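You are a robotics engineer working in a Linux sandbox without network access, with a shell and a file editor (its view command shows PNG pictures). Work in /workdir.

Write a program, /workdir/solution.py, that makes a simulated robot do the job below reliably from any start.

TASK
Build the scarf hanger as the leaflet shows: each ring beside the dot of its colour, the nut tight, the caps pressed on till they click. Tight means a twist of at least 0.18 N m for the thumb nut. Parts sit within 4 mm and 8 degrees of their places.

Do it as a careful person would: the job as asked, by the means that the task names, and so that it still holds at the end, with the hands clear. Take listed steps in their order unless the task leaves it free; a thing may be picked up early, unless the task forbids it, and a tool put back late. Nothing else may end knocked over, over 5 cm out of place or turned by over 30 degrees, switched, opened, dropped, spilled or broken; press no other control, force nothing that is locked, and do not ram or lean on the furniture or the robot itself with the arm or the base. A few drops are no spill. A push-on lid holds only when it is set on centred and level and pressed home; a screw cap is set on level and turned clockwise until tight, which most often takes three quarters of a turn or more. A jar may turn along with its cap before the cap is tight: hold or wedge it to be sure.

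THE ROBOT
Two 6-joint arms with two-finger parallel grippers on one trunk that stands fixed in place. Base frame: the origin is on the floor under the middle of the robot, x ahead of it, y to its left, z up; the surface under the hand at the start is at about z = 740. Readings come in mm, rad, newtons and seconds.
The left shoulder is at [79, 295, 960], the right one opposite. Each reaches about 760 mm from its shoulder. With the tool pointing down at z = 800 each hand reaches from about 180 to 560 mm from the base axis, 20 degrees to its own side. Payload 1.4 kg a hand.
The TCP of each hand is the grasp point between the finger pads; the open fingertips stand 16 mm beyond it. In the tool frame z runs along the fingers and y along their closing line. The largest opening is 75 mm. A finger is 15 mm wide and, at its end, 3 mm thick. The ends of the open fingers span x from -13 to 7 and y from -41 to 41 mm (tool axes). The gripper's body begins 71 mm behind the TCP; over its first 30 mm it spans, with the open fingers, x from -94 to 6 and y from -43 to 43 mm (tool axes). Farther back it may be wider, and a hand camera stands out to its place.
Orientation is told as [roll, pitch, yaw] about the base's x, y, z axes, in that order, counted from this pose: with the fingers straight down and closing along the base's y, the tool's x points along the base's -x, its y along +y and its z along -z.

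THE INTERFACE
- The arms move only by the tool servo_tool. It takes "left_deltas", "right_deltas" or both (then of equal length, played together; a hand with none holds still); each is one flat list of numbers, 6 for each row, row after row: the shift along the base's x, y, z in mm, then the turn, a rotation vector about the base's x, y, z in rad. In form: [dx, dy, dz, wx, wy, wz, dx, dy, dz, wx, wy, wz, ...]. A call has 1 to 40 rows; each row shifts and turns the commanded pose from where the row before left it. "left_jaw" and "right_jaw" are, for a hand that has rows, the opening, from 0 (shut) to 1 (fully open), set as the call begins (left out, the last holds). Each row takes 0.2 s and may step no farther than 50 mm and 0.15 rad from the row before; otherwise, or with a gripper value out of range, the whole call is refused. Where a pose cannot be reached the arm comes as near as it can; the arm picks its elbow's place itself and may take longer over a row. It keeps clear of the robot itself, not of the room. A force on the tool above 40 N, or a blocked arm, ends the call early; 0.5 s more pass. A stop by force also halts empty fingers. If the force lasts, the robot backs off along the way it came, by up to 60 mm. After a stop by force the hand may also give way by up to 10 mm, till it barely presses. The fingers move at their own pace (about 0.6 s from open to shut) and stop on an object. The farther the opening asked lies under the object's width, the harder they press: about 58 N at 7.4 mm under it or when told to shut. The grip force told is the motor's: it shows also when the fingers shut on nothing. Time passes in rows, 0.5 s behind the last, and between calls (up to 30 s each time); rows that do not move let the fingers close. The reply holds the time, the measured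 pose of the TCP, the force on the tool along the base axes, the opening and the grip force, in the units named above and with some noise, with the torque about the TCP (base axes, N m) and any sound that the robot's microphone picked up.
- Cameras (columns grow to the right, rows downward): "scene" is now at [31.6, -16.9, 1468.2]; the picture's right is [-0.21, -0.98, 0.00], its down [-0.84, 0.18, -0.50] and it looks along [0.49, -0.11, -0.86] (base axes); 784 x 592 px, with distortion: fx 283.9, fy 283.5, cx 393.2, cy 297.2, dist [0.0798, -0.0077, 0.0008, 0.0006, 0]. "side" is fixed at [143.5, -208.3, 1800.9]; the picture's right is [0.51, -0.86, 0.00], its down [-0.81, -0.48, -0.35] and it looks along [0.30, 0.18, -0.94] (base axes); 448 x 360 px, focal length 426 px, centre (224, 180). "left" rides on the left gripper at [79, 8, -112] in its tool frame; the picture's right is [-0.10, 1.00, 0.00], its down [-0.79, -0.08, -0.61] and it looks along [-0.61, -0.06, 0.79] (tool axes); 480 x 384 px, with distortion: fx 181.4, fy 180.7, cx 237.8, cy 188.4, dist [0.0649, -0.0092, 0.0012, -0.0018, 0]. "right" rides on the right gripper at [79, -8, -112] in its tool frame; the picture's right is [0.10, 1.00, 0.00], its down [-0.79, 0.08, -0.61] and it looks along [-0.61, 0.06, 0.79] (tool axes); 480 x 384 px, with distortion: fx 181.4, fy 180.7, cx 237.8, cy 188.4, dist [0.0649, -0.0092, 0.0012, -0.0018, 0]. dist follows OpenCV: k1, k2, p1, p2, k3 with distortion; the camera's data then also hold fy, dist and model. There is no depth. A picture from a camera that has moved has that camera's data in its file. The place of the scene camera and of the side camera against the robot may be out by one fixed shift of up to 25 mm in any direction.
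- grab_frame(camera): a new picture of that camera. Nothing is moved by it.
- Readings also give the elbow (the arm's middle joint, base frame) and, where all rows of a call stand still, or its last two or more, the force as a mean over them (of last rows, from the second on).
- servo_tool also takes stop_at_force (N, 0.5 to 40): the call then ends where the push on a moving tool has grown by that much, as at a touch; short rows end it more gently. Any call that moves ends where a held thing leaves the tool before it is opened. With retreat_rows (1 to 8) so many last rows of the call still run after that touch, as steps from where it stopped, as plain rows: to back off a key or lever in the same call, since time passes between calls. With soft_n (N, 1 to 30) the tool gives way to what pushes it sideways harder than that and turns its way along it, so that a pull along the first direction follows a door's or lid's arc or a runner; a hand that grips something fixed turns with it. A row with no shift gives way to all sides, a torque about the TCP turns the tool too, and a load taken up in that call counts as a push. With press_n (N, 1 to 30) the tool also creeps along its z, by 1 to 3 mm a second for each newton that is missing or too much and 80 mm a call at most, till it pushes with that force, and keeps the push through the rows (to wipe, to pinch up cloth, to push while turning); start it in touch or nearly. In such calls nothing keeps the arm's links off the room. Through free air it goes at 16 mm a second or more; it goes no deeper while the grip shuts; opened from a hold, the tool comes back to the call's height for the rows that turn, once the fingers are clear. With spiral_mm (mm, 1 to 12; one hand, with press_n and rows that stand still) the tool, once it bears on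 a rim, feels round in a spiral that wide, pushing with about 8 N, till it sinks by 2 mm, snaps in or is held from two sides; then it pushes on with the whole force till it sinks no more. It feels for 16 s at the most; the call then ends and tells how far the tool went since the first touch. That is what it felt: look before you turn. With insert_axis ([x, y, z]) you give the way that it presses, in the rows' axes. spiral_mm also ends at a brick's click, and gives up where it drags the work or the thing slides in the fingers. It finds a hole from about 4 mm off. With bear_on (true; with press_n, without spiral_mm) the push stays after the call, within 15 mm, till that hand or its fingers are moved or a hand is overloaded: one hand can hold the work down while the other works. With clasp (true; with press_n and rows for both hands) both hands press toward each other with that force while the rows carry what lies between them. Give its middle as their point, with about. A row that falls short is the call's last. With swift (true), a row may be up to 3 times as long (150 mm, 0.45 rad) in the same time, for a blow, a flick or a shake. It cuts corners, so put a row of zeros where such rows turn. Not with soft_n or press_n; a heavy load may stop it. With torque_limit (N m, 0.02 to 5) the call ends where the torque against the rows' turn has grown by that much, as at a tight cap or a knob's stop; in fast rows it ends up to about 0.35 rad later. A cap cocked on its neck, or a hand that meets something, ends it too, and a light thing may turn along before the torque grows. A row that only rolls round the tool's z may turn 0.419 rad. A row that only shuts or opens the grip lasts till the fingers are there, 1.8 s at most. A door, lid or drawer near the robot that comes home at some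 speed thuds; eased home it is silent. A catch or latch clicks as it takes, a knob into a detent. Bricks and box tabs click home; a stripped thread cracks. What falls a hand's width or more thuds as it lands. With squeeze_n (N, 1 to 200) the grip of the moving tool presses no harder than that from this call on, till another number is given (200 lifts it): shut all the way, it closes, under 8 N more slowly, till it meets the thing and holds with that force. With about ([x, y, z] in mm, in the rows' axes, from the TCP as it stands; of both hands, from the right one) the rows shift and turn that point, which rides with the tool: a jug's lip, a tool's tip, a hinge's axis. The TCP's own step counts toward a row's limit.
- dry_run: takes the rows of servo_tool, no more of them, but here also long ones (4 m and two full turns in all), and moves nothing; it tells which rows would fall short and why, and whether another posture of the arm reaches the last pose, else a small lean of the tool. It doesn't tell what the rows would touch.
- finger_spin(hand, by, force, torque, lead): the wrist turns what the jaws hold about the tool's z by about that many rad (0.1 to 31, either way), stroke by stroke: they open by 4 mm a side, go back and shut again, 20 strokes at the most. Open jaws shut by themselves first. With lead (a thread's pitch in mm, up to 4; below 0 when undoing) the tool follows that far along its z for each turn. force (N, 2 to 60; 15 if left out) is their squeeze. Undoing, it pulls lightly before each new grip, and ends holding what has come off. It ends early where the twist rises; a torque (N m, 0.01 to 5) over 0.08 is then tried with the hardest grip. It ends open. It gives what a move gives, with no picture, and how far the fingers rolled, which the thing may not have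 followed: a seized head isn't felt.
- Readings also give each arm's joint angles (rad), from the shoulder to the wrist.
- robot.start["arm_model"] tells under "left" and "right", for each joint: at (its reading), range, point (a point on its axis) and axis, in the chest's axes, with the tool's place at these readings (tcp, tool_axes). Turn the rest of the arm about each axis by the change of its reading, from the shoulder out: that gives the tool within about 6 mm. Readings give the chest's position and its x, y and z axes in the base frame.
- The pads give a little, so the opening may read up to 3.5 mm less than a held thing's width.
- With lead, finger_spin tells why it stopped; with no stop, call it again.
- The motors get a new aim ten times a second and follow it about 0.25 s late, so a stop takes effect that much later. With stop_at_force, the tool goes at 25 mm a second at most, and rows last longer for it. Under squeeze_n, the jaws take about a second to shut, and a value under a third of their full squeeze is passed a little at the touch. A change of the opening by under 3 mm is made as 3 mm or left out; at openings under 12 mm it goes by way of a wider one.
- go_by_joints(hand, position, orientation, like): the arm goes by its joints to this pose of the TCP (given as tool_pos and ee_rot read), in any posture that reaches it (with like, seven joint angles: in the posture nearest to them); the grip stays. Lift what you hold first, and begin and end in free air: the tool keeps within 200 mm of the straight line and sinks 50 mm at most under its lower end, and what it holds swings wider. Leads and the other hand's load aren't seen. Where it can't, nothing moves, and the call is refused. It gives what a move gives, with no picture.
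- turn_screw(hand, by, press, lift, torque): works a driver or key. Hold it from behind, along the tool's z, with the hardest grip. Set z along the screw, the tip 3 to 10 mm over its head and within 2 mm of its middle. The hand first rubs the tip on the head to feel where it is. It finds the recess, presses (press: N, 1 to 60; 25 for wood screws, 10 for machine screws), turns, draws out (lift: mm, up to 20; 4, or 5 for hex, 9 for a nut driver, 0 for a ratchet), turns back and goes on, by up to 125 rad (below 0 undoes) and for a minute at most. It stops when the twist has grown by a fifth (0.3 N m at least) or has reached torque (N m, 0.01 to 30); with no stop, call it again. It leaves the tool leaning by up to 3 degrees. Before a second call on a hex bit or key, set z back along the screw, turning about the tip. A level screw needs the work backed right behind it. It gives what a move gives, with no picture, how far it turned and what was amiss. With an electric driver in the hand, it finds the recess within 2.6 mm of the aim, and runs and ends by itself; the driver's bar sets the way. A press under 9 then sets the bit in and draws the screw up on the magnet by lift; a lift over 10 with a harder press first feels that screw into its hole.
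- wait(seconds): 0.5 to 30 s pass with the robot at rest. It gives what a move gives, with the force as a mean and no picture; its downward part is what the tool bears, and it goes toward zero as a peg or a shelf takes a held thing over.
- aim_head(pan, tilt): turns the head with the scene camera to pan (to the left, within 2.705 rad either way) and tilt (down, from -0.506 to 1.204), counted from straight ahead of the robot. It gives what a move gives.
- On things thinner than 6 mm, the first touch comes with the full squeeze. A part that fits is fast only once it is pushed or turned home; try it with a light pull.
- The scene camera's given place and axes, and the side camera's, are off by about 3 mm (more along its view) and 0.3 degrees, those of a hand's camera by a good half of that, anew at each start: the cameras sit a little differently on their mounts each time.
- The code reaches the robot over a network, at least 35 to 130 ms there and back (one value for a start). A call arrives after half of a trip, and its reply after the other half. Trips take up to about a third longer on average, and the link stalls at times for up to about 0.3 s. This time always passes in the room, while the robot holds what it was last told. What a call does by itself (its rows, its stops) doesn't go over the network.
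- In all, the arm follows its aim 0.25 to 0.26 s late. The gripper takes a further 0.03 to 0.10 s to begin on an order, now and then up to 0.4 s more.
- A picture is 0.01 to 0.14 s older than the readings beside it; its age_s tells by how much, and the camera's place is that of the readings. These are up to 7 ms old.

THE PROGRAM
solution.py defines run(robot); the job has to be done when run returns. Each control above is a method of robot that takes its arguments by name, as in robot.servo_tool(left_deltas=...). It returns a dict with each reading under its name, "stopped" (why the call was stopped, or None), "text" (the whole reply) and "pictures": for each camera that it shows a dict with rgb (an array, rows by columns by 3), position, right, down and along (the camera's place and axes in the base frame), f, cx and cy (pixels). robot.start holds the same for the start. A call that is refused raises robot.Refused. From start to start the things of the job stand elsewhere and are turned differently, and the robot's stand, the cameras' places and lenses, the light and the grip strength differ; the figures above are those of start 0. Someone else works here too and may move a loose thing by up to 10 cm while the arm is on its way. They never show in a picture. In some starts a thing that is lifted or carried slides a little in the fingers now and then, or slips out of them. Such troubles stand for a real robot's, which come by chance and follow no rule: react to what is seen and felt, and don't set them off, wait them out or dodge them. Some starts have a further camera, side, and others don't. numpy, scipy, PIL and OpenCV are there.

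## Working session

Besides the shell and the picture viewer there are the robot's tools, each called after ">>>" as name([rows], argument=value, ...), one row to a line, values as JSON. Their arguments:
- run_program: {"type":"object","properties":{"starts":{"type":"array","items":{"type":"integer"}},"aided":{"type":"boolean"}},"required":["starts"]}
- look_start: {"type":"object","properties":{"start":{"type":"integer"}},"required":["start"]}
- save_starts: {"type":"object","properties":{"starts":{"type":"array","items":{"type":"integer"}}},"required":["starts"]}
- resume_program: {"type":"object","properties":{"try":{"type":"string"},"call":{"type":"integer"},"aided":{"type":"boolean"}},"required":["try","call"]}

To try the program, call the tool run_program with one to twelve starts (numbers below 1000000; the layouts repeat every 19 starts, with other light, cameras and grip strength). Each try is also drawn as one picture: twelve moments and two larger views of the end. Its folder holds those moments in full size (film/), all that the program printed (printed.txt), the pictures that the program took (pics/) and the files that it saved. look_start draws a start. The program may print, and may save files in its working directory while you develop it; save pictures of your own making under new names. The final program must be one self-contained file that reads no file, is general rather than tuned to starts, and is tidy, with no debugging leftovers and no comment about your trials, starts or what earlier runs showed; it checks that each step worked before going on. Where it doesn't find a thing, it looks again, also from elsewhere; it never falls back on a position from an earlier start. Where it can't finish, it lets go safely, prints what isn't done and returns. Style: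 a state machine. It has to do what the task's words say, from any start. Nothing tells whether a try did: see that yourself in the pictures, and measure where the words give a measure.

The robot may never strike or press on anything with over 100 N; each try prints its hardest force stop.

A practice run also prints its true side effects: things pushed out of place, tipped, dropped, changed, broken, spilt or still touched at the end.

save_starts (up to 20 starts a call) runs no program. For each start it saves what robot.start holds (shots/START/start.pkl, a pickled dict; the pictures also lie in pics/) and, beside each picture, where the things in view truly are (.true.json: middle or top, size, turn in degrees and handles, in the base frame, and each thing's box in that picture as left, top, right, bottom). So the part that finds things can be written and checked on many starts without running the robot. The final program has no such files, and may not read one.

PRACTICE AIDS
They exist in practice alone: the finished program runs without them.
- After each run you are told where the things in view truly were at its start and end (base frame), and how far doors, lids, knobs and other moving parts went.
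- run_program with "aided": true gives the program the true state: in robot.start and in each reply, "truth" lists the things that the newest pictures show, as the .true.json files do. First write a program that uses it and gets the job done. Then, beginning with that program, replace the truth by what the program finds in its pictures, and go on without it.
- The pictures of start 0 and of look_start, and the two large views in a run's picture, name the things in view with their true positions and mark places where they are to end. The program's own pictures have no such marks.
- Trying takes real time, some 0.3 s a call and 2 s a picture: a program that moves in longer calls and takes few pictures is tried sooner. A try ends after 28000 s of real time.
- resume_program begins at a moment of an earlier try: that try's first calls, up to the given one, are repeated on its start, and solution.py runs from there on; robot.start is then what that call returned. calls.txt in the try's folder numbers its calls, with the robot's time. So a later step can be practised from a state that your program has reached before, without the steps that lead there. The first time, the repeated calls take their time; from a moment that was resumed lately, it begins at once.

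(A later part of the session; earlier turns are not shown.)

```bash
cd /workdir && cat src/h_job.py
```

```text
# ---------------------------------------------------------------- the job

PARKED = {"left": np.array([215.0, 520.0, 220.0, 0.6, 0.0]), "right": np.array([215.0, -520.0, 220.0, -0.6, 0.0])}
HEAD_AIMS = ((0.0, 0.95), (-0.15, 0.85), (0.15, 1.05))
SNUG_TWIST, FINAL_TWIST = 0.12, 0.36
PATIENCE, MOST_STEPS = 10, 300


class Hold:
    """A part in a hand. Its grip is its pose in the tool's frame."""

    def __init__(self, grasp, lying, view):
        self.arm, self.kind, self.width = grasp.arm, grasp.kind, grasp.arm.width
        self.pivot = flat(*grasp.spot[:2], 0, 0)
        self.outline = self.kind.outline - np.r_[grasp.spot[:2], np.zeros(9)]
        self.grip = inv(self.arm.tool) @ lying
        self.grip[1, 3] -= (self.grip @ self.pivot)[1, 3]
        self.grip = self.first_grip = self.fitted(view, [2.0, 0.4, 0.2, 0.003, 0.003, 0.09])

    @property
    def pose(self):
        return self.arm.tool @ self.grip

    @property
    def lost(self):
        return self.arm.width < self.width / 2

    @property
    def height(self):
        """How far the part's lowest point is above the table."""
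        return carry(self.arm.tool, self.load())[:, 2].min() - TABLE

    def load(self):
        rim = self.kind.rim[::4, :2]
        return carry(self.grip, np.c_[rim, np.zeros(len(rim))])

    def fitted(self, view, spread):
        """The grip that a view shows. The spread is along the pads, across them and upward."""
        spread = np.array(spread) * [1, 1, 1, 1, 1, 0.01 if self.kind.is_round else 1]
        frame = flat(0, 0, self.arm.stance[3], 0)
        problem = view.within(frame), self.outline, inv(frame) @ self.pose @ self.pivot, spread
        unmoved, moved = Fit(*problem, (1.5, 1.5, 1.5)), best_fit(*problem)
        fit = moved if moved.score > unmoved.score + 3 else unmoved
        note("grip", fit, problem[0], gap(fit.pose, problem[2])[:3], self.arm.width)
        return inv(self.arm.tool) @ frame @ fit.pose @ inv(self.pivot) if fit.share > 0.25 else self.grip

    def follow(self, view):
        """Keeps up with the part as it settles in the fingers. A picture cannot tell whether it slid along
        them or down, so one that has slid has to be taken anew."""
        first = self.first_grip @ self.pivot
        if self.kind.is_round:
            step = gap(self.fitted(view, [2.5, 0.3, 0.1, 0.003, 0.01, 1]), self.grip)
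            self.grip = nudged(self.grip, step * (0.5 if norm(step[:3]) < 1.2 else 1))
        else:
            self.grip = nudged(first, 0.5 * gap(self.grip @ self.pivot, first)) @ inv(self.pivot)
            self.grip = self.fitted(view, [2.0, 0.25, 0.5, 0.012, 0.035, 0.02])
        slid = gap(self.grip @ self.pivot, first)
        note("slid", slid[:3], np.degrees(slid[3:]))
        if self.lost or norm(slid[:3]) > (1.4 if self.kind.is_round else 2.5) or norm(slid[3:]) > 0.14:
            raise Trouble(f"the {self.kind.name} has slid in the fingers")


class State(enum.Enum):
    EXPLORE = "find the bar, the table and the leaflet"
    CALIBRATE = "learn where an arm truly is"
    SURVEY = "find the bar and the loose parts again"
    PLAN = "choose the next step"
    SEARCH = "look for a missing part with the hands' cameras"
    SLIDE = "slide the bar to where there is room"
    PICK = "take a part"
    LAY = "set the part down on the table"
    MOUNT = "put the part on its pin"
    INSPECT = "see that the part sits in its seat"
    TIGHTEN = "turn the nut tight"
    PRESS = "press a cap home"
    RECOVER = "let go safely after a trouble"
    FINISH = "clear the hands and tell what is not done"
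    END = "stop"


class Builder:
    """The state machine. Each state has a method of its name, which gives the next state."""

    def __init__(self, robot):
        self.robot, self.state = robot, State.EXPLORE
        self.arms = left, right = [Arm(robot, hand) for hand in HANDS]
        left.peer, right.peer = right, left
        self.bench = self.hop = self.hold = self.site = None
        self.scene_drop, self.setbacks, self.carries, self.relocating = 0.0, 0, 0, False

    def run(self):
        for step in itertools.count():
            if self.state is State.END:
                break
            if step == MOST_STEPS:
                self.setbacks, self.state = PATIENCE + 1, State.RECOVER
            checkpoint(self)
            try:
                self.state = getattr(self, self.state.name.lower())()
            except Exception as trouble:  # A refused call or an unforeseen error needs a safe way out as well.
                note("EXC", "" if isinstance(trouble, Trouble) else traceback.format_exc())
                print(f"Trying to {self.state.value}: {trouble}.")
                self.setbacks += 1
                self.state = State.RECOVER if self.setbacks <= PATIENCE + 3 else State.FINISH

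    @property
    def seat(self):
        """The first seat whose part is not yet fast."""
        return next((seat for seat in self.bench.seats if not seat.done), None)

    @property
    def attempt(self):
        """How often the present step has gone wrong, or led nowhere."""
        return self.setbacks + self.carries // 4

    # -------- moving and looking

    def travel(self, arm, goal, width=None, load=NO_LOAD, slack=0):
        for attempt, slack in enumerate((slack, TIGHT, TIGHT, TIGHT)):
            obstacles = self.bench.obstacles(slack=slack)
            stances = self.bench.route(arm, obstacles, goal, arm.width if width is None else width, load)
            if stances is not None:
                arm.move(tool_at(stances), width=width, rest=2)
                if effort(arm.stance, goal) < 35:
                    return
            if attempt in (1, 2):
                refuge = self.bench.refuge(arm, load)
                arm.move(tool_at([at_height(arm.stance, refuge[2]), refuge]), pace=0.25)
        raise Trouble(f"the {arm.hand} hand has no free way")

    def park(self):
        for arm in self.arms:
            if effort(arm.stance, PARKED[arm.hand]) > 50:
                self.travel(arm, PARKED[arm.hand])

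    def scene(self):
        view = View(self.robot.grab_frame(camera="scene")["pictures"]["scene"])
        view.pose[2, 3] -= self.scene_drop
        return view

    def look(self, arm):
        return self.bench.prepared(arm.look())

    def sight_bar(self, view):
        """The bar's pose as a hand's view shows it."""
        fit = self.bench.fit_bar(view, [(self.hold.kind, self.hold.pose)] if self.hold else [])
        if fit.share < 0.5:
            raise Trouble("the bar is not where it was")
        self.bench.bar = levelled(fit.pose)
        return fit.pose

    # -------- finding out

    def explore(self):
        for arm in self.arms:
            arm.move(tool_at(between(arm.stance, PARKED[arm.hand], 8)), width=WIDE_OPEN)
        pan, tilt = HEAD_AIMS[self.setbacks % len(HEAD_AIMS)]
        self.robot.aim_head(pan=pan, tilt=tilt)
        view = self.scene()
        x, y = np.meshgrid(np.arange(380, 560, 6), np.arange(-350, 350, 6))
        view.balance(np.c_[x.ravel(), y.ravel(), np.full(x.size, TABLE)])
        bar = find_bar(view, (200, -400), (760, 400)).pose
        colours = read_dots(view, bar)
        if colours is None:
            raise Trouble("the dots are not in sight")
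        spread = np.array([20, 20, 20, 0.003, 0.003, 0.02])
        bar = Fit(view, dotted_bar(colours), bar, spread, (3, 2, 1.5, 1.5, 1.5)).pose
        self.scene_drop += bar[2, 3] - TABLE
        view.pose[2, 3] -= bar[2, 3] - TABLE
        bar = levelled(bar)
        low, high = find_table(view, bar)
        leaflet = find_leaflet(view, (low[0] + 150, bar[1, 3] - 250), (high[0] - 60, bar[1, 3] + 250))
        if leaflet is None:
            raise Trouble("the leaflet is not in sight")
        self.bench = Bench(bar, colours, low, high, leaflet)
        note("bench", bar[:2, 3], np.degrees(yaw_of(bar)), low, high, leaflet[:2, 3], colours)
        return State.SURVEY

    def calibrate(self):
        bench, arm = self.bench, next(arm for arm in self.arms if not arm.calibration.done)
        arm.calibration = calibration = Calibration(arm.hand, arm.calibration.mount)
        for stance in calibration_stances(bench, arm, self.setbacks):
            known = len(calibration.sightings)
            self.travel(arm, stance, slack=WIDE if known < 2 else 0)
            view = self.look(arm)
            spread = np.array([20, 20, 8, 0.05, 0.05, 0.06]) / (1 + known / 2)
            fit = seek_bar(view, bench.bar_outline, bench.bar, spread)
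            note("bar", arm.hand, fit, view)
            if fit.count > 90 and fit.share > 0.55:
                calibration.add(arm.reading, view, fit, bench.bar)
        self.park()
        fit = bench.fit_bar(bench.prepared(self.scene()))
        if len(calibration.sightings) < 5 or fit.share < 0.5 or bar_apart(fit.pose, bench.bar) > 3:
            raise Trouble("the bar has not stayed in sight and in place")
        calibration.done = True
        return State.PLAN

    def survey(self):
        self.park()
        if self.attempt > PATIENCE:
            return State.FINISH
        bench, view = self.bench, self.bench.prepared(self.scene())
        fit = bench.fit_bar(view)
        if fit.share < 0.5:
            fit = find_bar(view, bench.low - 40, bench.high)
        bench.bar = grounded(fit.pose, view.pose[:3, 3])
        check_rings(bench, view)
        find_parts(bench, view)
        note("survey", view, fit, [part.kind.name[:2] for part in bench.parts])
        return State.PLAN

    def search(self):
        bench, kind = self.bench, self.seat.kind
        marks = bench.bare[::5]
        view = bench.prepared(self.scene())
        hide_hanger(bench, view)
        worth = np.where(view.shows(view.project(marks)), 1.0, 5.0)
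        views = [outlooks(bench, arm, (*bench.low - 100, 60, -2.2, 0), (*bench.high, 130, 2.2, 0.7), marks, ROOMY,
                          self.setbacks) for arm in self.arms]
        for _ in range(10):
            arm, (stances, shown) = max(zip(self.arms, views), key=lambda pair: (pair[1][1] @ worth).max())
            best = np.argmax(shown @ worth)
            worth[shown[best]] *= 0.1
            if effort(arm.peer.stance, PARKED[arm.peer.hand]) > 50:
                self.park()
            self.travel(arm, stances[best], width=WIDE_OPEN)
            view = self.look(arm)
            found = sight_missing(bench, view, kind)
            note("search", view, stances[best], len(found))
            if found:
                bench.parts += found
                self.park()
                return State.PLAN
        raise Trouble(f"the {kind.name} is nowhere to be seen")

    def plan(self):
        bench, seat = self.bench, self.seat
        if not all(arm.calibration.done for arm in self.arms):
            return State.CALIBRATE
        if seat is None:
            return State.FINISH
        if seat.filled and not seat.checked:
            return State.INSPECT
        if seat.filled and seat.kind is CAP:
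            return State.PRESS
        if seat.filled and np.isfinite(plan_tightening(self.arms, bench.bar, bench.obstacles(BAR)).cost):
            return State.TIGHTEN
        if self.site is None or not self.relocating and bar_apart(self.site, bench.bar) > 15:
            self.site = choose_site(bench, self.arms)
            self.relocating = self.site is not bench.bar
        staying = not self.relocating
        zone = bench.reserved(bench.bar if staying else self.site)
        wanted = [part for part in bench.parts if part.kind is seat.kind]
        in_way = [part for part in bench.parts if lies_in(zone, part) and not (staying and part in wanted)]
        if perched := [part for part in wanted if is_perched(bench, part)]:
            self.hop = plan_fetch(bench, self.arms, perched, zone, None, self.attempt)
        elif in_way and (seat.filled or not staying or not seat.kind.is_round):
            self.hop = plan_fetch(bench, self.arms, in_way, zone, None, self.attempt)
        elif not staying:
            return State.SLIDE
        elif seat.filled:
            self.site = None
            raise Trouble("the nut is out of reach")
        elif not wanted:
            return State.SEARCH
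        else:
            self.hop = plan_fetch(bench, self.arms, wanted, zone, seat, self.attempt)
        note("HOP", (hop := self.hop).part.kind.name, hop.grasp.arm.hand, hop.grasp.spot, np.degrees(hop.grasp.pitch), hop.part.pose[:2, 3], hop.goal[:2, 3], bool(hop.seat), hop.cost)
        return State.PICK

    # -------- handling

    def reach_over(self, grasp, lying):
        """Brings the open hand over a thing and looks at it."""
        self.travel(grasp.arm, grasp.stance(lying, LOOK_HEIGHT), width=opening(grasp.width))
        return self.look(grasp.arm)

    def lower(self, grasp, lying, seen_floor=TABLE):
        """Brings the open fingers down beside a thing. Tells how high the table is there."""
        arm, level = grasp.arm, np.clip(seen_floor - TABLE, -8, 4) / 2
        arm.approach(tool_at(grasp.stance(lying, level)), (16, 9, 3))
        floor = arm.touch_down(3 + GRIP_HEIGHT)
        height = arm.stance[2]
        if height > level + 5.5:
            raise Trouble(f"a finger has landed on something beside the {grasp.kind.name}")
        arm.rise_to(floor + GRIP_HEIGHT)
        note("low", gap(arm.tool, tool_at(grasp.stance(lying)))[:2], arm.tool[2, 3] - floor, height)
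        return TABLE + height

    def grip(self, grasp):
        grasp.arm.servo(width=0, rest=4)
        note("shut", grasp.arm.stance[2], grasp.arm.width)
        if not -4.5 < grasp.arm.width - grasp.width < 3:
            raise Trouble(f"the fingers did not close on the {grasp.kind.name}")

    def release(self, arm):
        arm.servo(width=arm.width + 14, rest=3, squeeze_n=200)
        self.hold = None
        arm.withdraw(32)

    def slide(self):
        bench = self.bench
        grasp = sliding_grasp(bench, self.arms, self.site, bench.obstacles(BAR))
        if grasp is None:
            self.site = None
            raise Trouble("no hand can take the bar")
        arm = grasp.arm
        self.sight_bar(self.reach_over(grasp, bench.bar))
        self.lower(grasp, bench.bar)
        self.grip(grasp)
        for _ in range(3):
            self.sight_bar(self.look(arm))
            note("slide", gap(self.site, bench.bar))
            if bar_apart(self.site, bench.bar) < 5:
                break
            grip = inv(bench.bar) @ arm.calibration.true_tool(arm.command)
            if arm.servo(arm.calibration.reading_for(slide(bench.bar, self.site) @ grip), pace=0.2, rest=2):
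                raise Trouble("the bar does not slide")
            bench.bar = self.site
        self.relocating = False
        self.release(arm)
        return State.SURVEY

    def pick(self):
        grasp, part = self.hop.grasp, self.hop.part
        arm, planned, perched = grasp.arm, grasp.stance(part.pose), is_perched(self.bench, part)
        view = self.reach_over(grasp, part.pose)
        fit = sight_perched(self.bench, view, part.kind, part.place, 70) if perched else sight_part(self.bench, view, part)
        if fit is None:
            self.bench.parts.remove(part)
            raise Trouble(f"the {part.kind.name} is not where it was")
        note("pick", part.kind.name, fit, view, gap(fit.pose, part.pose)[:3])
        part.pose = fit.pose if perched else levelled(fit.pose)
        stance = grasp.stance(part.pose)
        room = min(0.03, joint_room(arm.calibration.joints_for(tool_at(planned))) - 0.01)
        free = self.bench.fixed[TIGHT].allow(arm, stance[None], opening(grasp.width), room=room)[0]
        if effort(stance, planned) > (35 if free else 2):
            self.carries += 1
            self.park()
            return State.PLAN
        if perched:
            lying = fit.pose
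            arm.approach(tool_at(stance), (16, 9, 3, 0))
        else:
            floor, middle = self.lower(grasp, part.pose, fit.pose[2, 3]), flat(*part.kind.middle[:2], 0, 0)
            lying = grounded(fit.pose @ middle, view.pose[:3, 3], floor) @ inv(middle)
        self.grip(grasp)
        self.bench.parts.remove(part)
        self.hold = Hold(grasp, lying, self.look(arm))
        arm.rise(30)
        return State.MOUNT if self.hop.seat else State.LAY

    def carry_to(self, lift):
        hold = self.hold
        if not hold.lost:
            self.travel(hold.arm, self.hop.end_grasp.stance(self.hop.goal, lift), load=hold.load())
        if hold.lost:
            raise Trouble(f"the {hold.kind.name} has slipped out of the fingers")

    def set_down(self, anywhere):
        hold, arm = self.hold, self.hold.arm
        arm.touch_down(hold.height - 2)
        if hold.height > 8 and not anywhere:
            raise Trouble(f"something lies under the {hold.kind.name}")
        arm.rise_to(arm.tool[2, 3] + 0.7)
        self.bench.parts.append(Part(hold.kind, levelled(hold.pose)))
        self.release(arm)

    def lay(self):
        self.carry_to(26)
        self.set_down(anywhere=self.hop.returns > 1)
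        self.carries += 1
        return State.SURVEY

    # -------- mounting

    def sight_seat(self):
        """Where the held part has to go, by a new picture of it and of the bar."""
        hold, view = self.hold, self.look(self.hold.arm)
        hold.follow(view)
        bar = self.sight_bar(view)
        x, y, z = (bar @ self.seat.pose)[:3, 3]
        goal = flat(x, y, yaw_of(hold.pose if hold.kind.is_round else bar), z)
        note("sight", gap(hold.pose, goal)[:3], np.degrees(gap(hold.pose, goal)[3:]))
        return goal

    def hover(self, aim):
        """Brings the held part's hole just over its pin, aiming off by so much. Tells where its seat is."""
        hold, arm = self.hold, self.hold.arm
        for stage in range(7):
            goal = self.sight_seat()
            miss = gap(goal, hold.pose)[:3] + (*aim, self.seat.lift + 2.5)
            if norm(miss[:2]) < 0.4 + 0.12 * stage and miss[2] > -2 or stage == 6:
                return goal
            if miss[2] > 1.2:
                arm.rise_to(arm.tool[2, 3] + miss[2] + 1)
            else:
                arm.shift(np.r_[0.7 * miss[:2], min(miss[2], 0) * 0.7, 0, 0, 0], pace=0.1)

    def comes_free(self, height):
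        """Lifts the held part off its pin. Where the bar comes along, sets both down again."""
        arm = self.hold.arm
        before = (self.sight_bar(self.look(arm)) @ self.seat.pose)[2, 3]
        arm.rise_to(arm.tool[2, 3] + height)
        lifted = (self.sight_bar(self.look(arm)) @ self.seat.pose)[2, 3] - before
        note("lifted", lifted)
        if lifted > 2.5:
            arm.touch_down(lifted - 1)
        return lifted <= 2.5

    def thread(self):
        """Puts the held part's hole over its pin. Where it lands on the pin's tip, it is worked about there;
        if that does not help, the next go aims off against the miss."""
        hold, arm, seat, aim = self.hold, self.hold.arm, self.seat, np.zeros(2)

        def depth():
            return goal[2, 3] + seat.lift - hold.pose[2, 3]

        above = raised(self.sight_seat() @ inv(hold.grip), seat.lift + 7)
        if joint_room(arm.calibration.joints_for(above)) < 0.05:
            raise Trouble(f"as it lies in the fingers, the {hold.kind.name} does not reach its pin")
        arm.move([above])
        for _ in range(6):
            goal = self.hover(aim)
            arm.rise(depth() - 6.5, pace=0.06, rest=2)
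            goal = self.sight_seat()
            miss = gap(goal, hold.pose)[:2]
            note("SUNK", _, depth(), -miss, arm.push, aim)
            if depth() < 3 and norm(miss) < 6:
                if hold.kind.is_round:
                    arm.turn_about(hold.pose[:3, 3], [0.2, -0.2, 0], rest=2)
                else:
                    arm.rub(0.7 * miss, 2.4)
                goal = self.sight_seat()
                note("RUBBED", depth(), gap(hold.pose, goal)[:2], arm.push)
            if 2.5 < depth() < seat.sure_depth:
                arm.rise(depth() - seat.sure_depth - 2.5, pace=0.06, rest=2)
                goal = self.sight_seat()
            note("DEPTH", depth(), gap(hold.pose, goal)[:2], arm.push)
            if depth() > seat.sure_depth and norm(gap(hold.pose, goal)[:2]) < 3.2:
                return goal
            if not self.comes_free(max(depth(), 0) + 4):
                return goal
            aim = np.clip(aim + 0.7 * miss, -2.5, 2.5)
        raise Trouble(f"the {hold.kind.name} does not go on its pin")

    def mount(self):
        hold, arm, seat = self.hold, self.hold.arm, self.seat
        self.carry_to(seat.lift + 12)
        clicks = arm.clicks
        goal = self.thread()
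        if seat.kind is CAP:
            seat.done = arm.clicks > clicks or arm.press_home()
        elif seat.kind is not NUT:
            arm.touch_down(hold.pose[2, 3] - goal[2, 3])
            note("DOWN", gap(hold.pose, goal), arm.push)
            if hold.pose[2, 3] - goal[2, 3] > 2:
                arm.turn_about(goal[:3, 3], [0.1, -0.1, 0], rest=2)
                arm.touch_down(0)
                note("DOWN2", gap(hold.pose, goal), arm.push)
            if hold.pose[2, 3] - goal[2, 3] > seat.lift - seat.sure_depth:
                raise Trouble(f"the {seat.kind.name} does not go down its pin")
        arm.rise_to(arm.tool[2, 3] + 0.7)
        self.release(arm)
        seat.filled = True
        return self.succeeded() if seat.done else State.INSPECT

    def succeeded(self):
        self.setbacks = self.carries = 0
        return State.SURVEY

    def seat_fit(self, view):
        """The fit of the newest part in its seat, and how far off it sits."""
        seat, bar = self.seat, self.sight_bar(view)
        fit = best_fit(view, seat.kind.outline, bar @ seat.pose, np.array([0.7, 0.7, 3, 0.04, 0.04, 0.04]))
        note("SEATED", seat.kind.name, fit, view, gap(inv(bar) @ fit.pose, seat.pose))
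        return fit, gap(inv(bar) @ fit.pose, seat.pose)

    def inspect(self):
        seat, grasp = self.seat, self.hop.end_grasp
        stance = grasp.stance(self.bench.bar @ seat.pose, LOOK_HEIGHT)
        if effort(grasp.arm.stance, stance) > 40:
            self.travel(grasp.arm, stance)
        fit, off = self.seat_fit(self.look(grasp.arm))
        loose = seat.kind in (NUT, CAP)
        if (fit.share < 0.4 or norm(off[:2]) > 3 or off[2] > (seat.lift if loose else 2.7)
                or abs(off[5]) > 0.1 and not seat.kind.is_round):
            seat.filled = False
            if not seat.kind.is_round:
                self.bench.parts.append(Part(seat.kind, levelled(fit.pose)))
            raise Trouble(f"the {seat.kind.name} does not sit in its seat")
        seat.checked, seat.done = True, not loose
        return State.SURVEY if loose else self.succeeded()

    def press(self):
        bench, seat = self.bench, self.seat
        costs = [handling_costs(arm, CAP, (bench.bar @ seat.pose)[None], bench.obstacles())[0] for arm in self.arms]
        grasp = easiest(self.arms, CAP, costs)
        if grasp is None:
            raise Trouble("the cap is out of reach")
        arm = grasp.arm
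        self.travel(arm, grasp.stance(bench.bar @ seat.pose, LOOK_HEIGHT), width=0)
        self.sight_bar(self.look(arm))
        arm.approach(tool_at(grasp.stance(bench.bar @ seat.pose, CAP.height)), (12, 7, 3))
        clicked, firm = arm.press_home(), arm.push > 0.8 * FIRM_PUSH
        height = arm.stance[2]
        arm.withdraw(32)
        if not (clicked or firm and abs(height - BAR_TOP - CAP.height) < 3):
            raise Trouble("the cap does not click")
        seat.done = True
        return self.succeeded()

    def take_nut(self, plan, squeeze):
        """Shuts the fingers, which stand round the nut, on its middle and clear of the disc."""
        arm = plan.arm
        for height in NUT_GRIP_HEIGHT + np.array([0, 1.5, 3]):
            x, y, z = (self.sight_bar(self.look(arm)) @ flat(0, STUD_Y, 0, height))[:3, 3]
            miss = gap(tool_at((x, y, z - TABLE, plan.high, 0)), arm.tool)[:3]
            if norm(miss) > 14:
                break
            if norm(miss) > 1.2:
                arm.shift([*(0.9 * miss), 0, 0, 0], pace=0.1)
            arm.servo(width=0, rest=6, squeeze_n=squeeze)
            note("take", miss, np.array([x, y, z - TABLE]) - arm.stance[:3], arm.width)
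            if 22 < arm.width < 30:
                return
            arm.servo(width=NUT_OPENING, rest=3, squeeze_n=200)
        raise Trouble("the fingers did not close on the nut")

    def stroke(self, plan, nut, idle, snug):
        """Takes the nut and turns it, in one sweep while it runs free and by small steps once it is snug.
        Tells how hard it came to turn."""
        arm = plan.arm

        def commands(first, last):
            stances = [(*nut[:2], nut[2] - TABLE, yaw, 0) for yaw in sweep(first, last)]
            return arm.calibration.reading_for(tool_at(stances))

        arm.servo(commands(arm.stance[3], plan.high), rest=2, pace=1.0 if idle else 0.2)
        self.take_nut(plan, 200 if snug else 15)
        twist = 0.0
        if snug:
            for yaw in np.arange(plan.high, plan.low + 0.07, -0.07)[:14]:
                arm.servo(commands(yaw, yaw - 0.07), rest=3)
                twist = arm.twist - np.median(idle or [0.05])
                note("twist", arm.stance, twist, arm.peer.stance)
                if twist > FINAL_TWIST:
                    break
        elif arm.servo(commands(plan.high, plan.low), rest=2, torque_limit=SNUG_TWIST):
            twist = SNUG_TWIST
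        else:
            idle.append(arm.twist)
        note("stroke", arm.stance, arm.twist, twist, arm.peer.stance)
        arm.servo(width=NUT_OPENING, rest=3, squeeze_n=200)
        return twist

    def tighten(self):
        bench, seat = self.bench, self.seat
        plan = plan_tightening(self.arms, bench.bar, bench.obstacles(BAR))
        arm, helper, idle, twist = plan.arm, plan.arm.peer, [], 0.0
        self.travel(arm, np.r_[plan.stud[:2], 55, plan.high, 0], width=NUT_OPENING)
        self.sight_bar(self.look(arm))
        if norm(carry(bench.bar, [[0, STUD_Y, 0]])[0] - plan.stud) > 10:
            raise Trouble("the bar has moved")
        self.travel(helper, plan.steadying.stance(bench.bar, LOOK_HEIGHT), width=opening(plan.steadying.width))
        self.lower(plan.steadying, bench.bar)
        helper.servo(width=plan.steadying.width + 9, rest=3)
        nut = (self.sight_bar(self.look(arm)) @ flat(0, STUD_Y, 0, NUT_GRIP_HEIGHT))[:3, 3]
        arm.move(tool_at([(*nut[:2], NUT_GRIP_HEIGHT + 16, plan.high, 0)]))
        for _ in range(8 + int(50 / (plan.high - plan.low))):
            twist = self.stroke(plan, nut, idle, twist >= SNUG_TWIST)
            if twist > FINAL_TWIST:
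                break
        arm.withdraw(32)
        self.release(helper)
        if twist <= FINAL_TWIST or self.seat_fit(self.look(arm))[1][2] > 4.5:
            self.setbacks += 2
            raise Trouble("the nut does not come down tight")
        seat.done, self.site = True, None
        return self.succeeded()

    # -------- troubles and the end

    def clear_hands(self):
        """Opens and lifts any hand that is down among the things."""
        self.hold = None
        for arm in self.arms:
            if arm.stance[2] < 28:
                self.release(arm)

    def recover(self):
        if self.bench is None:
            return State.EXPLORE
        hold, hop = self.hold, self.hop
        if hold and not hold.lost:
            seat, hop.seat = hop.seat, None
            if seat and hold.kind is NUT and norm(gap(hold.pose, self.bench.bar @ seat.pose)[:3]) < seat.lift + 4:
                if not self.comes_free(8):
                    seat.filled = True
                    self.release(hold.arm)
                    return State.INSPECT
            hold.arm.withdraw(max(45 - hold.height, 0))
            hop.returns += 1
            hop.goal, hop.end_grasp = resting_pose(self.bench, hop), hop.grasp
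            return State.LAY
        self.clear_hands()
        return State.SURVEY

    def finish(self):
            if self.hold:
                self.set_down(anywhere=True)
            if self.bench:
                self.clear_hands()
                self.park()
        seats = self.bench.seats if self.bench else seats_in_order(COLOURS)
        missing = [seat.kind.name for seat in seats if not seat.done]
        print("Not done: " + ", ".join(missing) + "." if missing else "The hanger is built.")
        return State.END
```

```bash
cd /workdir && cat src/g_plan.py; cat xc.py; cat final.py
```

```text
# ---------------------------------------------------------------- planning

PITCHES = np.radians([0, 8, 16, 24, 32, 40, 47, -30])
GRIP_HEIGHT, LOOK_HEIGHT, TAB_WIDTH = 2.0, 30.0, 18.4
# The joint room that a hand needs where a part lies, and where it sets one down and has to make up for its grip.
TAKING_ROOM, PLACING_ROOM = 0.06, 0.2


def grasps_round(middle, radius, width, degrees):
    """Grasps as (x, y, tool yaw, width) that close toward the middle of a circle, both ways round."""
    return [(*(middle + radius * np.array([np.cos(a), np.sin(a)])), a + side, width)
            for a in np.radians(degrees) for side in (-np.pi / 2, np.pi / 2)]


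RING_GRASPS = np.array(grasps_round(RING_MIDDLE, 0, 2 * RING_OUT, range(-48, 49, 12))
                       + grasps_round(RING_MIDDLE, RING_OUT - 3, 6.0, range(-210, 31, 15))
                       + grasps_round(np.zeros(2), 0, TAB_WIDTH, [0]))
BAR_GRASPS = np.array([(side * x, (back - 37.5) / 2, yaw, back + 37.5)
                       for x, back in ((117, 16), (185, -1)) for side in (-1, 1) for yaw in (0, np.pi)])
GRASPS = {BAR: BAR_GRASPS,
          HOOK: np.array(grasps_round(BOW_MIDDLE, (BOW_OUT + BOW_IN) / 2, BOW_OUT - BOW_IN, range(-34, 171, 12))
                         + grasps_round(NECK_MIDDLE, 0, BOW_OUT - BOW_IN, [132.3])),
          **{ring: RING_GRASPS for ring in RINGS.values()},
          **{kind: np.array(grasps_round(np.zeros(2), 0, width, range(0, 180, 12)))
             for kind, width in ((DISC, 36), (NUT, 28), (CAP, 17))}}


def opening(width):
    return np.minimum(width + 18, WIDE_OPEN)


def grasp_stances(poses, grasps, pitches):
    """Stances by pose, grasp and pitch."""
    stances = np.zeros(poses.shape[:-2] + (len(grasps), len(pitches), 5))
    tips = carry(poses, np.c_[grasps[:, :2], np.full(len(grasps), GRIP_HEIGHT)])
    stances[..., :3] = tips[..., None, :] - TABLE * UP
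    stances[..., 3] = wrapped(yaw_of(poses)[..., None] + grasps[:, 2])[..., None]
    stances[..., 4] = pitches
    return stances


def handling_costs(arm, kind, poses, obstacles, room=TAKING_ROOM):
    """How awkward it is to take or set down a part, by pose, grasp and pitch."""
    grasps = GRASPS[kind]
    stances = grasp_stances(poses, grasps, PITCHES)
    allowed = np.zeros(stances.shape[:-1], bool)
    for width in set(grasps[:, 3]):
        some = stances[:, grasps[:, 3] == width]
        allowed[:, grasps[:, 3] == width] = obstacles.allow(arm, some, opening(width), room=room)
    above = stances[allowed] + (0, 0, LOOK_HEIGHT, 0, 0)
    allowed[allowed] = obstacles.allow(arm, above, opening(grasps[:, 3].min()), room=room - 0.03)
    cramp = np.maximum(0.3 - joint_room(arm.calibration.joints_for(tool_at(stances))), 0)
    unsure = 2 * (PITCHES < 0) + (grasps[:, 3:] == TAB_WIDTH)
    return np.where(allowed, (PITCHES / 0.8) ** 2 + (cramp / 0.22) ** 2 + unsure, np.inf)


@functools.cache
def seating_costs(arm, kind):
    """What it adds, by grasp and pitch, to have to bring a part's hole exactly over its pin: the hole
    should be in plain sight, and near the fingers, since the wrist gives way to a long lever."""
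    grasps, costs = GRASPS[kind], 5 * (PITCHES / 0.8) ** 2 + 2 * (np.abs(PITCHES) > 0.35)
    if kind.is_round:
        return costs
    costs = costs + np.maximum(norm(grasps[:, :2], axis=1, keepdims=True) ** 2 - 43 ** 2, 0) / 60 ** 2
    tab = np.c_[box_points(-9, 9, -9, 9), np.full(4, 11)]
    for width in set(grasps[:, 3]):
        view = arm.masked(arm.lens, np.eye(4), width)
        grips = inv(tool_at(grasp_stances(flat(0, 0), grasps[grasps[:, 3] == width], PITCHES))) @ flat(0, 0)
        hidden = 1 - view.shows(view.project(carry(grips, tab)), 12).mean(-1)
        sight = carry(inv(grips), [view.pose[:3, 3]])[..., 0, :]
        slant = norm(sight[..., :2], axis=-1) / sight[..., 2]
        costs[grasps[:, 3] == width] += 4 * hidden + 0.25 * slant ** 2
    return costs


def footprint(kind, margin):
    """Points that cover a part and a margin round it."""
    corners = np.vstack([piece[::2] if len(piece) > 8 else piece for piece in kind.pieces])
    corners = np.vstack([corners, kind.middle[:2], (0, 0)])
    points = (corners[:, None] + np.vstack([disc_points((0, 0), margin, 6), (0, 0)])).reshape(-1, 2)
    return np.c_[points, np.zeros(len(points))]


def lies_in(zone, part):
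    return not zone.clear(carry(levelled(part.pose), footprint(part.kind, 0)) + UP)


def is_perched(bench, part):
    """Whether a part has fallen onto the hanger."""
    hanger = Obstacles()
    for kind, T in [(BAR, bench.bar)] + bench.seated():
        hanger.add_thing(kind, T, -1)
    return hanger.clear(carry(levelled(part.pose), footprint(part.kind, 0))[:, None] + UP).mean() < 0.75


def free_spots(bench, kind, obstacles, count, chance):
    """Some poses in which a part may be laid on the table, those that both arms reach first."""
    places = chance.uniform(np.r_[bench.low, -np.pi], np.r_[bench.high, np.pi], (20 * count, 3))
    nearer, farther = np.sort([norm(places[:, :2] - ARM_BASE[hand][:2], axis=1) for hand in HANDS], 0)
    places = places[np.argsort(np.maximum(farther, 560) + chance.exponential(150, len(places)) + 999 * (nearer > 540))]
    poses = flat(places[:, 0], places[:, 1], places[:, 2] * (not kind.is_round))
    points = carry(poses, footprint(kind, 7)) + UP
    return poses[obstacles.clear(points) & (bench.overhang(points) < (-8 if kind.is_round else 7))][:count]


class Grasp:
    """How an arm takes a thing: where in the thing's frame, across what width, and how it leans."""

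    def __init__(self, arm, kind, index, pitch):
        self.arm, self.kind, self.spot, self.pitch = arm, kind, GRASPS[kind][index], PITCHES[pitch]
        self.width = self.spot[3]

    def stance(self, lying, lift=0.0):
        return grasp_stances(lying, self.spot[None], [self.pitch])[0, 0] + (0, 0, lift, 0, 0)


def easiest(arms, kind, costs):
    """The grasp with the least of the costs by arm, grasp and pitch; None where none is possible."""
    k, index, pitch = np.unravel_index(np.argmin(costs), np.shape(costs))
    return Grasp(arms[k], kind, index, pitch) if np.isfinite(np.min(costs)) else None


class Hop:
    """One carry of a part, to a pose on the table or to its seat."""

    def __init__(self, part, grasp, goal, end_grasp, seat, cost):
        self.part, self.grasp, self.returns = part, grasp, 0
        self.goal, self.end_grasp, self.seat, self.cost = goal, end_grasp, seat, cost


def resting_pose(bench, hop):
    """Where to lay a part whose carry has gone wrong: where it came from, or else at a free spot near there."""
    part, grasp, roomy = hop.part, hop.grasp, bench.obstacles(slack=ROOMY)
    if hop.returns == 1 and not lies_in(bench.obstacles(slack=TIGHT), part):
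        return part.pose
    spots = [T for T in free_spots(bench, part.kind, roomy, 200, np.random.default_rng(hop.returns))
             if roomy.allow(grasp.arm, grasp.stance(T)[None], opening(grasp.width), room=PLACING_ROOM)[0]]
    return min(spots, key=lambda T: abs(norm(T[:2, 3] - part.pose[:2, 3]) - 100), default=part.pose)


def plan_hop(bench, arms, part, zone, seat, slack, attempt):
    """The first carry of the easiest chain that takes a part to its seat, by way of up to two spots on the
    table where it changes hands or grasp. Without a seat, the carry to a spot outside the zone.
    Later attempts stray ever farther from the easiest grasp."""
    kind, obstacles, roomy = part.kind, bench.obstacles(part, slack), bench.obstacles(part, ROOMY)
    taken = roomy if seat else Obstacles(np.maximum(roomy.heights, zone.heights))
    known = np.array([part.pose] + ([bench.bar @ seat.pose] if seat else []))
    rooms, spots = np.array([TAKING_ROOM, PLACING_ROOM]) + slack / 130, slice(len(known), None)
    chance = np.random.default_rng(attempt)
    whim = chance.random((len(arms), len(GRASPS[kind]), 1)) + chance.random((len(arms), 1, len(PITCHES)))

    def costs_for(arm):
        at_known = [handling_costs(arm, kind, T[None], obstacles, room) for T, room in zip(known, rooms)]
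        return np.vstack([*at_known, handling_costs(arm, kind, poses[spots], roomy, PLACING_ROOM)])

    for spot_count, good_enough in ((0, 2.2), (200, 3.5), (800, np.inf))[not seat:]:
        poses = np.r_[known, free_spots(bench, kind, taken, spot_count, chance)]
        costs = np.stack([costs_for(arm) for arm in arms], 1)
        costs[0] += 0.25 * np.clip(attempt - 1, 0, 4) * (whim - 0.5)
        to_go = np.full(len(poses), np.inf)
        if seat:
            costs[1] += [np.broadcast_to(seating_costs(arm, kind), costs.shape[2:]) for arm in arms]
            to_go[1] = 0
        else:
            to_go[spots] = norm(poses[spots, :2, 3] - part.pose[:2, 3], axis=1) / 500
        # A round part need not be set down with the yaw that it was taken with.
        links = costs.min(2, keepdims=True) if kind.is_round else costs
        shape, links = links.shape, links.reshape(len(poses), -1)
        for _ in range(2 if seat else 0):
            to_go[spots] = 1 + (links[spots] + (links + to_go[:, None]).min(0)).min(1)
        totals = 1 + links[0] + links + to_go[:, None]
        if totals.min() < good_enough:
            break
    if not np.isfinite(totals.min()):
        return None
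    node, k, first, pitch = np.unravel_index(totals.argmin(), shape)
    last = first
    if kind.is_round:
        yaws = GRASPS[kind][:, 2]
        twist = np.abs(wrapped(yaws + yaw_of(poses[node]) - (yaws + yaw_of(poses[0]))[:, None]))
        both = costs[0, k, :, pitch, None] + costs[node, k, :, pitch] + 0.02 * twist
        first, last = np.unravel_index(both.argmin(), both.shape)
    return Hop(part, Grasp(arms[k], kind, first, pitch), poses[node], Grasp(arms[k], kind, last, pitch),
               seat if node < len(known) else None, totals.min())


def sliding_grasp(bench, arms, site, obstacles):
    """The easiest grasp by which to slide the bar to a site. Its tapering ends would slip out of a grip."""
    costs = np.array([handling_costs(arm, BAR, slide(bench.bar, site, 4), obstacles).max(0) for arm in arms])
    return easiest(arms, BAR, np.where(np.abs(BAR_GRASPS[:, :1]) < 150, costs, np.inf))


SPIN_RADIUS, NUT_GRIP_HEIGHT, NUT_OPENING = 116.0, BAR_TOP + DISC_TOP + 5, 42.0


def longest_stroke(arm, stud, obstacles):
    """The widest range of yaws through which a hand can turn over the stud."""
    yaws = np.arange(-3.1, 3.1, 0.1)
    stances = np.stack(np.broadcast_arrays(*stud[:2], NUT_GRIP_HEIGHT, yaws, 0.0), -1)
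    free = (obstacles.allow(arm, stances, NUT_OPENING, room=0.1)
            & obstacles.allow(arm, at_height(stances, 50), NUT_OPENING, room=0.03))
    runs = np.flatnonzero(np.diff(np.r_[0, free, 0])).reshape(-1, 2)
    first, end = max(runs, key=np.diff, default=(0, 1))
    return yaws[first], yaws[end - 1]


def steadying_costs(arm, bar, stud, obstacles):
    """How awkward it is, by grasp and pitch, to straddle the near end of the bar clear of the hand at the nut."""
    stances = grasp_stances(bar, BAR_GRASPS, PITCHES)
    apart = norm(carry(tool_at(stances), PALM)[..., :2] - stud[:2], axis=-1).min(-1) - SPIN_RADIUS
    possible = (apart > 42) & ((stances[..., 1] - stud[1]) * ARM_BASE[arm.hand][1] > 0)
    costs = handling_costs(arm, BAR, bar[None], obstacles)[0] + np.maximum(48 - apart, 0) / 10
    return np.where(possible, costs, np.inf)


class Tightening:
    """How one arm turns the nut, from the high yaw to the low one, while its peer keeps the bar from turning."""

    def __init__(self, arm, bar, obstacles):
        self.arm, self.stud = arm, carry(bar, [[0, STUD_Y, 0]])[0]
        self.low, self.high = longest_stroke(arm, self.stud, obstacles)
        costs = steadying_costs(arm.peer, bar, self.stud, obstacles)
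        self.steadying = easiest([arm.peer], BAR, costs[None])
        self.cost = 4 / (self.high - self.low) - 1.5 + costs.min() if self.high - self.low > 0.8 else np.inf


def plan_tightening(arms, bar, obstacles):
    return min((Tightening(arm, bar, obstacles) for arm in arms), key=lambda plan: plan.cost)


def building_cost(bench, arms, site, seats):
    """How awkward it is to fill these seats with the bar at a site."""
    clamped = bench.seats[2].done
    shapes = [carry(site @ seat.pose, footprint(seat.kind, 0)) for seat in bench.seats if seat.filled or seat in seats]
    overhang = bench.overhang(np.vstack([carry(site, footprint(BAR, 0))] + shapes[clamped:]))
    points = np.vstack([carry(site, footprint(BAR, 0))] + shapes) + UP
    if overhang > 20 or not bench.fixed[TIGHT].clear(points):
        return np.inf
    cost = max(overhang + 14, 0) / 8 + clamped * max(bench.overhang(points), 0) / 40
    cost += not bench.fixed[ROOMY].clear(points)
    for kind in dict.fromkeys(seat.kind for seat in seats):
        poses = np.array([site @ seat.pose for seat in seats if seat.kind is kind])
        costs = [handling_costs(arm, kind, poses, bench.fixed[0], PLACING_ROOM + 0.02) + seating_costs(arm, kind)
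                 for arm in arms]
        cost += np.min(costs, (0, 2, 3)).sum()
        if kind is NUT:
            cost += plan_tightening(arms, site, bench.fixed[0]).cost
    return cost


def choose_site(bench, arms):
    """Where to go on building: where the bar lies, unless it is much easier elsewhere. The bar may be
    moved again between the work at the stud and the work at the pegs."""
    stages = [[seat for seat in seats if not seat.done] for seats in (bench.seats[:3], bench.seats[3:])]
    now, *later = [seats for seats in stages if seats]

    def cost_at(site, limit):
        cost = building_cost(bench, arms, site, now)
        if cost < limit:
            zone = bench.reserved(site)
            cost += sum(lies_in(zone, part) for part in bench.parts)
            cost += sum(min(building_cost(bench, arms, site, seats), 5) for seats in later)
        return cost

    best, least = bench.bar, cost_at(bench.bar, np.inf)
    x, y, yaw = *bench.bar[:2, 3], yaw_of(bench.bar)
    sites = np.array([flat(x + dx, y + dy, yaw + share * (np.sign(yaw) * np.pi / 2 - yaw))
                      for dx in range(-180, 141, 10) for dy in (0, -35, 35, -70, 70) for share in (1, 0.5)])
    moves = 2.5 + bar_apart(sites, bench.bar) / 100
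    for move, site in sorted(zip(moves, sites), key=lambda pair: pair[0]):
        if move < least:
            cost = move + cost_at(site, least - move)
            if cost < least and sliding_grasp(bench, arms, site, bench.fixed[0]):
                best, least = site, cost
    note("site", least, gap(best, bench.bar))
    return best


def grasp_room(bench, arms, part):
    """The room on the table that a hand would need to take a part if nothing else lay near."""
    room = Obstacles()
    costs = [handling_costs(arm, part.kind, part.pose[None], bench.fixed[TIGHT])[0] for arm in arms]
    if grasp := easiest(arms, part.kind, costs):
        hand = carry(tool_at(grasp.stance(part.pose)), np.vstack([*fingers(opening(grasp.width)), PALM]))
        for point in hand[hand[:, 2] < TABLE + 18]:
            room.add(point[None], 18, 10)
    return room


def plan_fetch(bench, arms, parts, zone, seat, attempt):
    """The easiest carry that brings one of the parts nearer to the seat, or without a seat out of the zone.
    That may be to take away a part that lies in the hand's way."""
    for slack in (0, TIGHT):
        hops = [hop for part in parts if (hop := plan_hop(bench, arms, part, zone, seat, slack, attempt))]
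        if hops:
            return min(hops, key=lambda hop: hop.cost)
    for part in parts:
        room = grasp_room(bench, arms, part)
        both = Obstacles(np.maximum(room.heights, zone.heights))
        for other in bench.parts:
            if other is not part and lies_in(room, other):
                if hop := plan_hop(bench, arms, other, both, None, TIGHT, attempt):
                    return hop
    raise Trouble(f"no hand can bring the {parts[0].kind.name} to its place")
_mount=Builder.mount;_done=set()
def _mount2(self):
    i=self.bench.seats.index(self.seat);b=self.bench
    rng=np.random.default_rng(int(abs(self.robot.start['left_tool_pos'][0])*10)+i)
    kinds=(1,4,9) if int(abs(self.robot.start['left_tool_pos'][0])*10)%2 else (2,5,9)
    if i in kinds and i not in _done:
        _done.add(i);hold=self.hold;arm=hold.arm
        for k in range(200):
            p=carry(b.bar,[[rng.uniform(-190,190),rng.uniform(-75 if i>3 else -40,35),0]])[0]
            st=self.hop.end_grasp.stance(self.hop.goal,46)
            st[:2]+=p[:2]-Part(hold.kind,self.hop.goal).place
            if b.obstacles().allow(arm,st[None],arm.width,hold.load(),room=.15)[0] and is_perched(b,Part(hold.kind,flat(*p[:2])@flat(*-hold.kind.middle[:2],0,0))): break
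        self.travel(arm,st,load=hold.load());arm.servo(width=arm.width+14,rest=4);arm.servo(width=0,rest=4)
        r=self.robot.grab_frame(camera='scene');self.hold=None
        print('DROPPED',hold.kind.name,carry(inv(b.bar),[p])[0],[(t['centre'],t.get('tilt')) for t in r.get('truth',[]) if t['name'].split()[-1]==hold.kind.name.split()[-1] and norm(np.array(t['centre'][:2])-p[:2])<70])
        raise Trouble('dropped')
    if i==10: return State.FINISH
    return _mount(self)
Builder.mount=_mount2
import ast,glob,re,sys,collections
s=''.join(open(f).read() for f in sorted(glob.glob('/workdir/src/*.py')))
L=s.split('\n');drop=set()
for n in ast.walk(ast.parse(s)):
    if isinstance(n,ast.Expr) and isinstance(n.value,ast.Call) and getattr(n.value.func,'id','') in('note','checkpoint'):
        drop|=set(range(n.lineno-1,n.end_lineno))
s='\n'.join(l for i,l in enumerate(L) if i not in drop).rstrip('\n')+'\n\n\ndef run(robot):\n    Builder(robot).run()\n'
t=ast.parse(s);out=sys.argv[1] if len(sys.argv)>1 else '/workdir/solution.py';open(out,'w').write(s)
for i,l in enumerate(s.split('\n')):
    if len(l)>120: print('long',i+1,l.strip()[:70])
words=collections.Counter(re.findall(r'\w+',s))
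for n in ast.walk(t):
    nm=n.name if isinstance(n,(ast.FunctionDef,ast.ClassDef)) else n.id if isinstance(n,ast.Name) and isinstance(n.ctx,ast.Store) else n.attr if isinstance(n,ast.Attribute) and isinstance(n.ctx,ast.Store) else None
    if nm and words[nm]<2 and nm not in('run','__init__'): print('unused',nm)
loads={n.attr for n in ast.walk(t) if isinstance(n,ast.Attribute) and isinstance(n.ctx,ast.Load)}
print('attrs never read',{n.attr for n in ast.walk(t) if isinstance(n,ast.Attribute) and isinstance(n.ctx,ast.Store)}-loads)
for f in ast.walk(t):
    if isinstance(f,ast.FunctionDef):
        st={n.id for n in ast.walk(f) if isinstance(n,ast.Name) and isinstance(n.ctx,ast.Store)}|{a.arg for a in f.args.args}
        ld={n.id for n in ast.walk(f) if isinstance(n,ast.Name) and isinstance(n.ctx,ast.Load)}
        if st-ld-{'_','self'}: print('local',f.name,st-ld-{'_','self'})
print(len(s.split('\n')),'lines')
```

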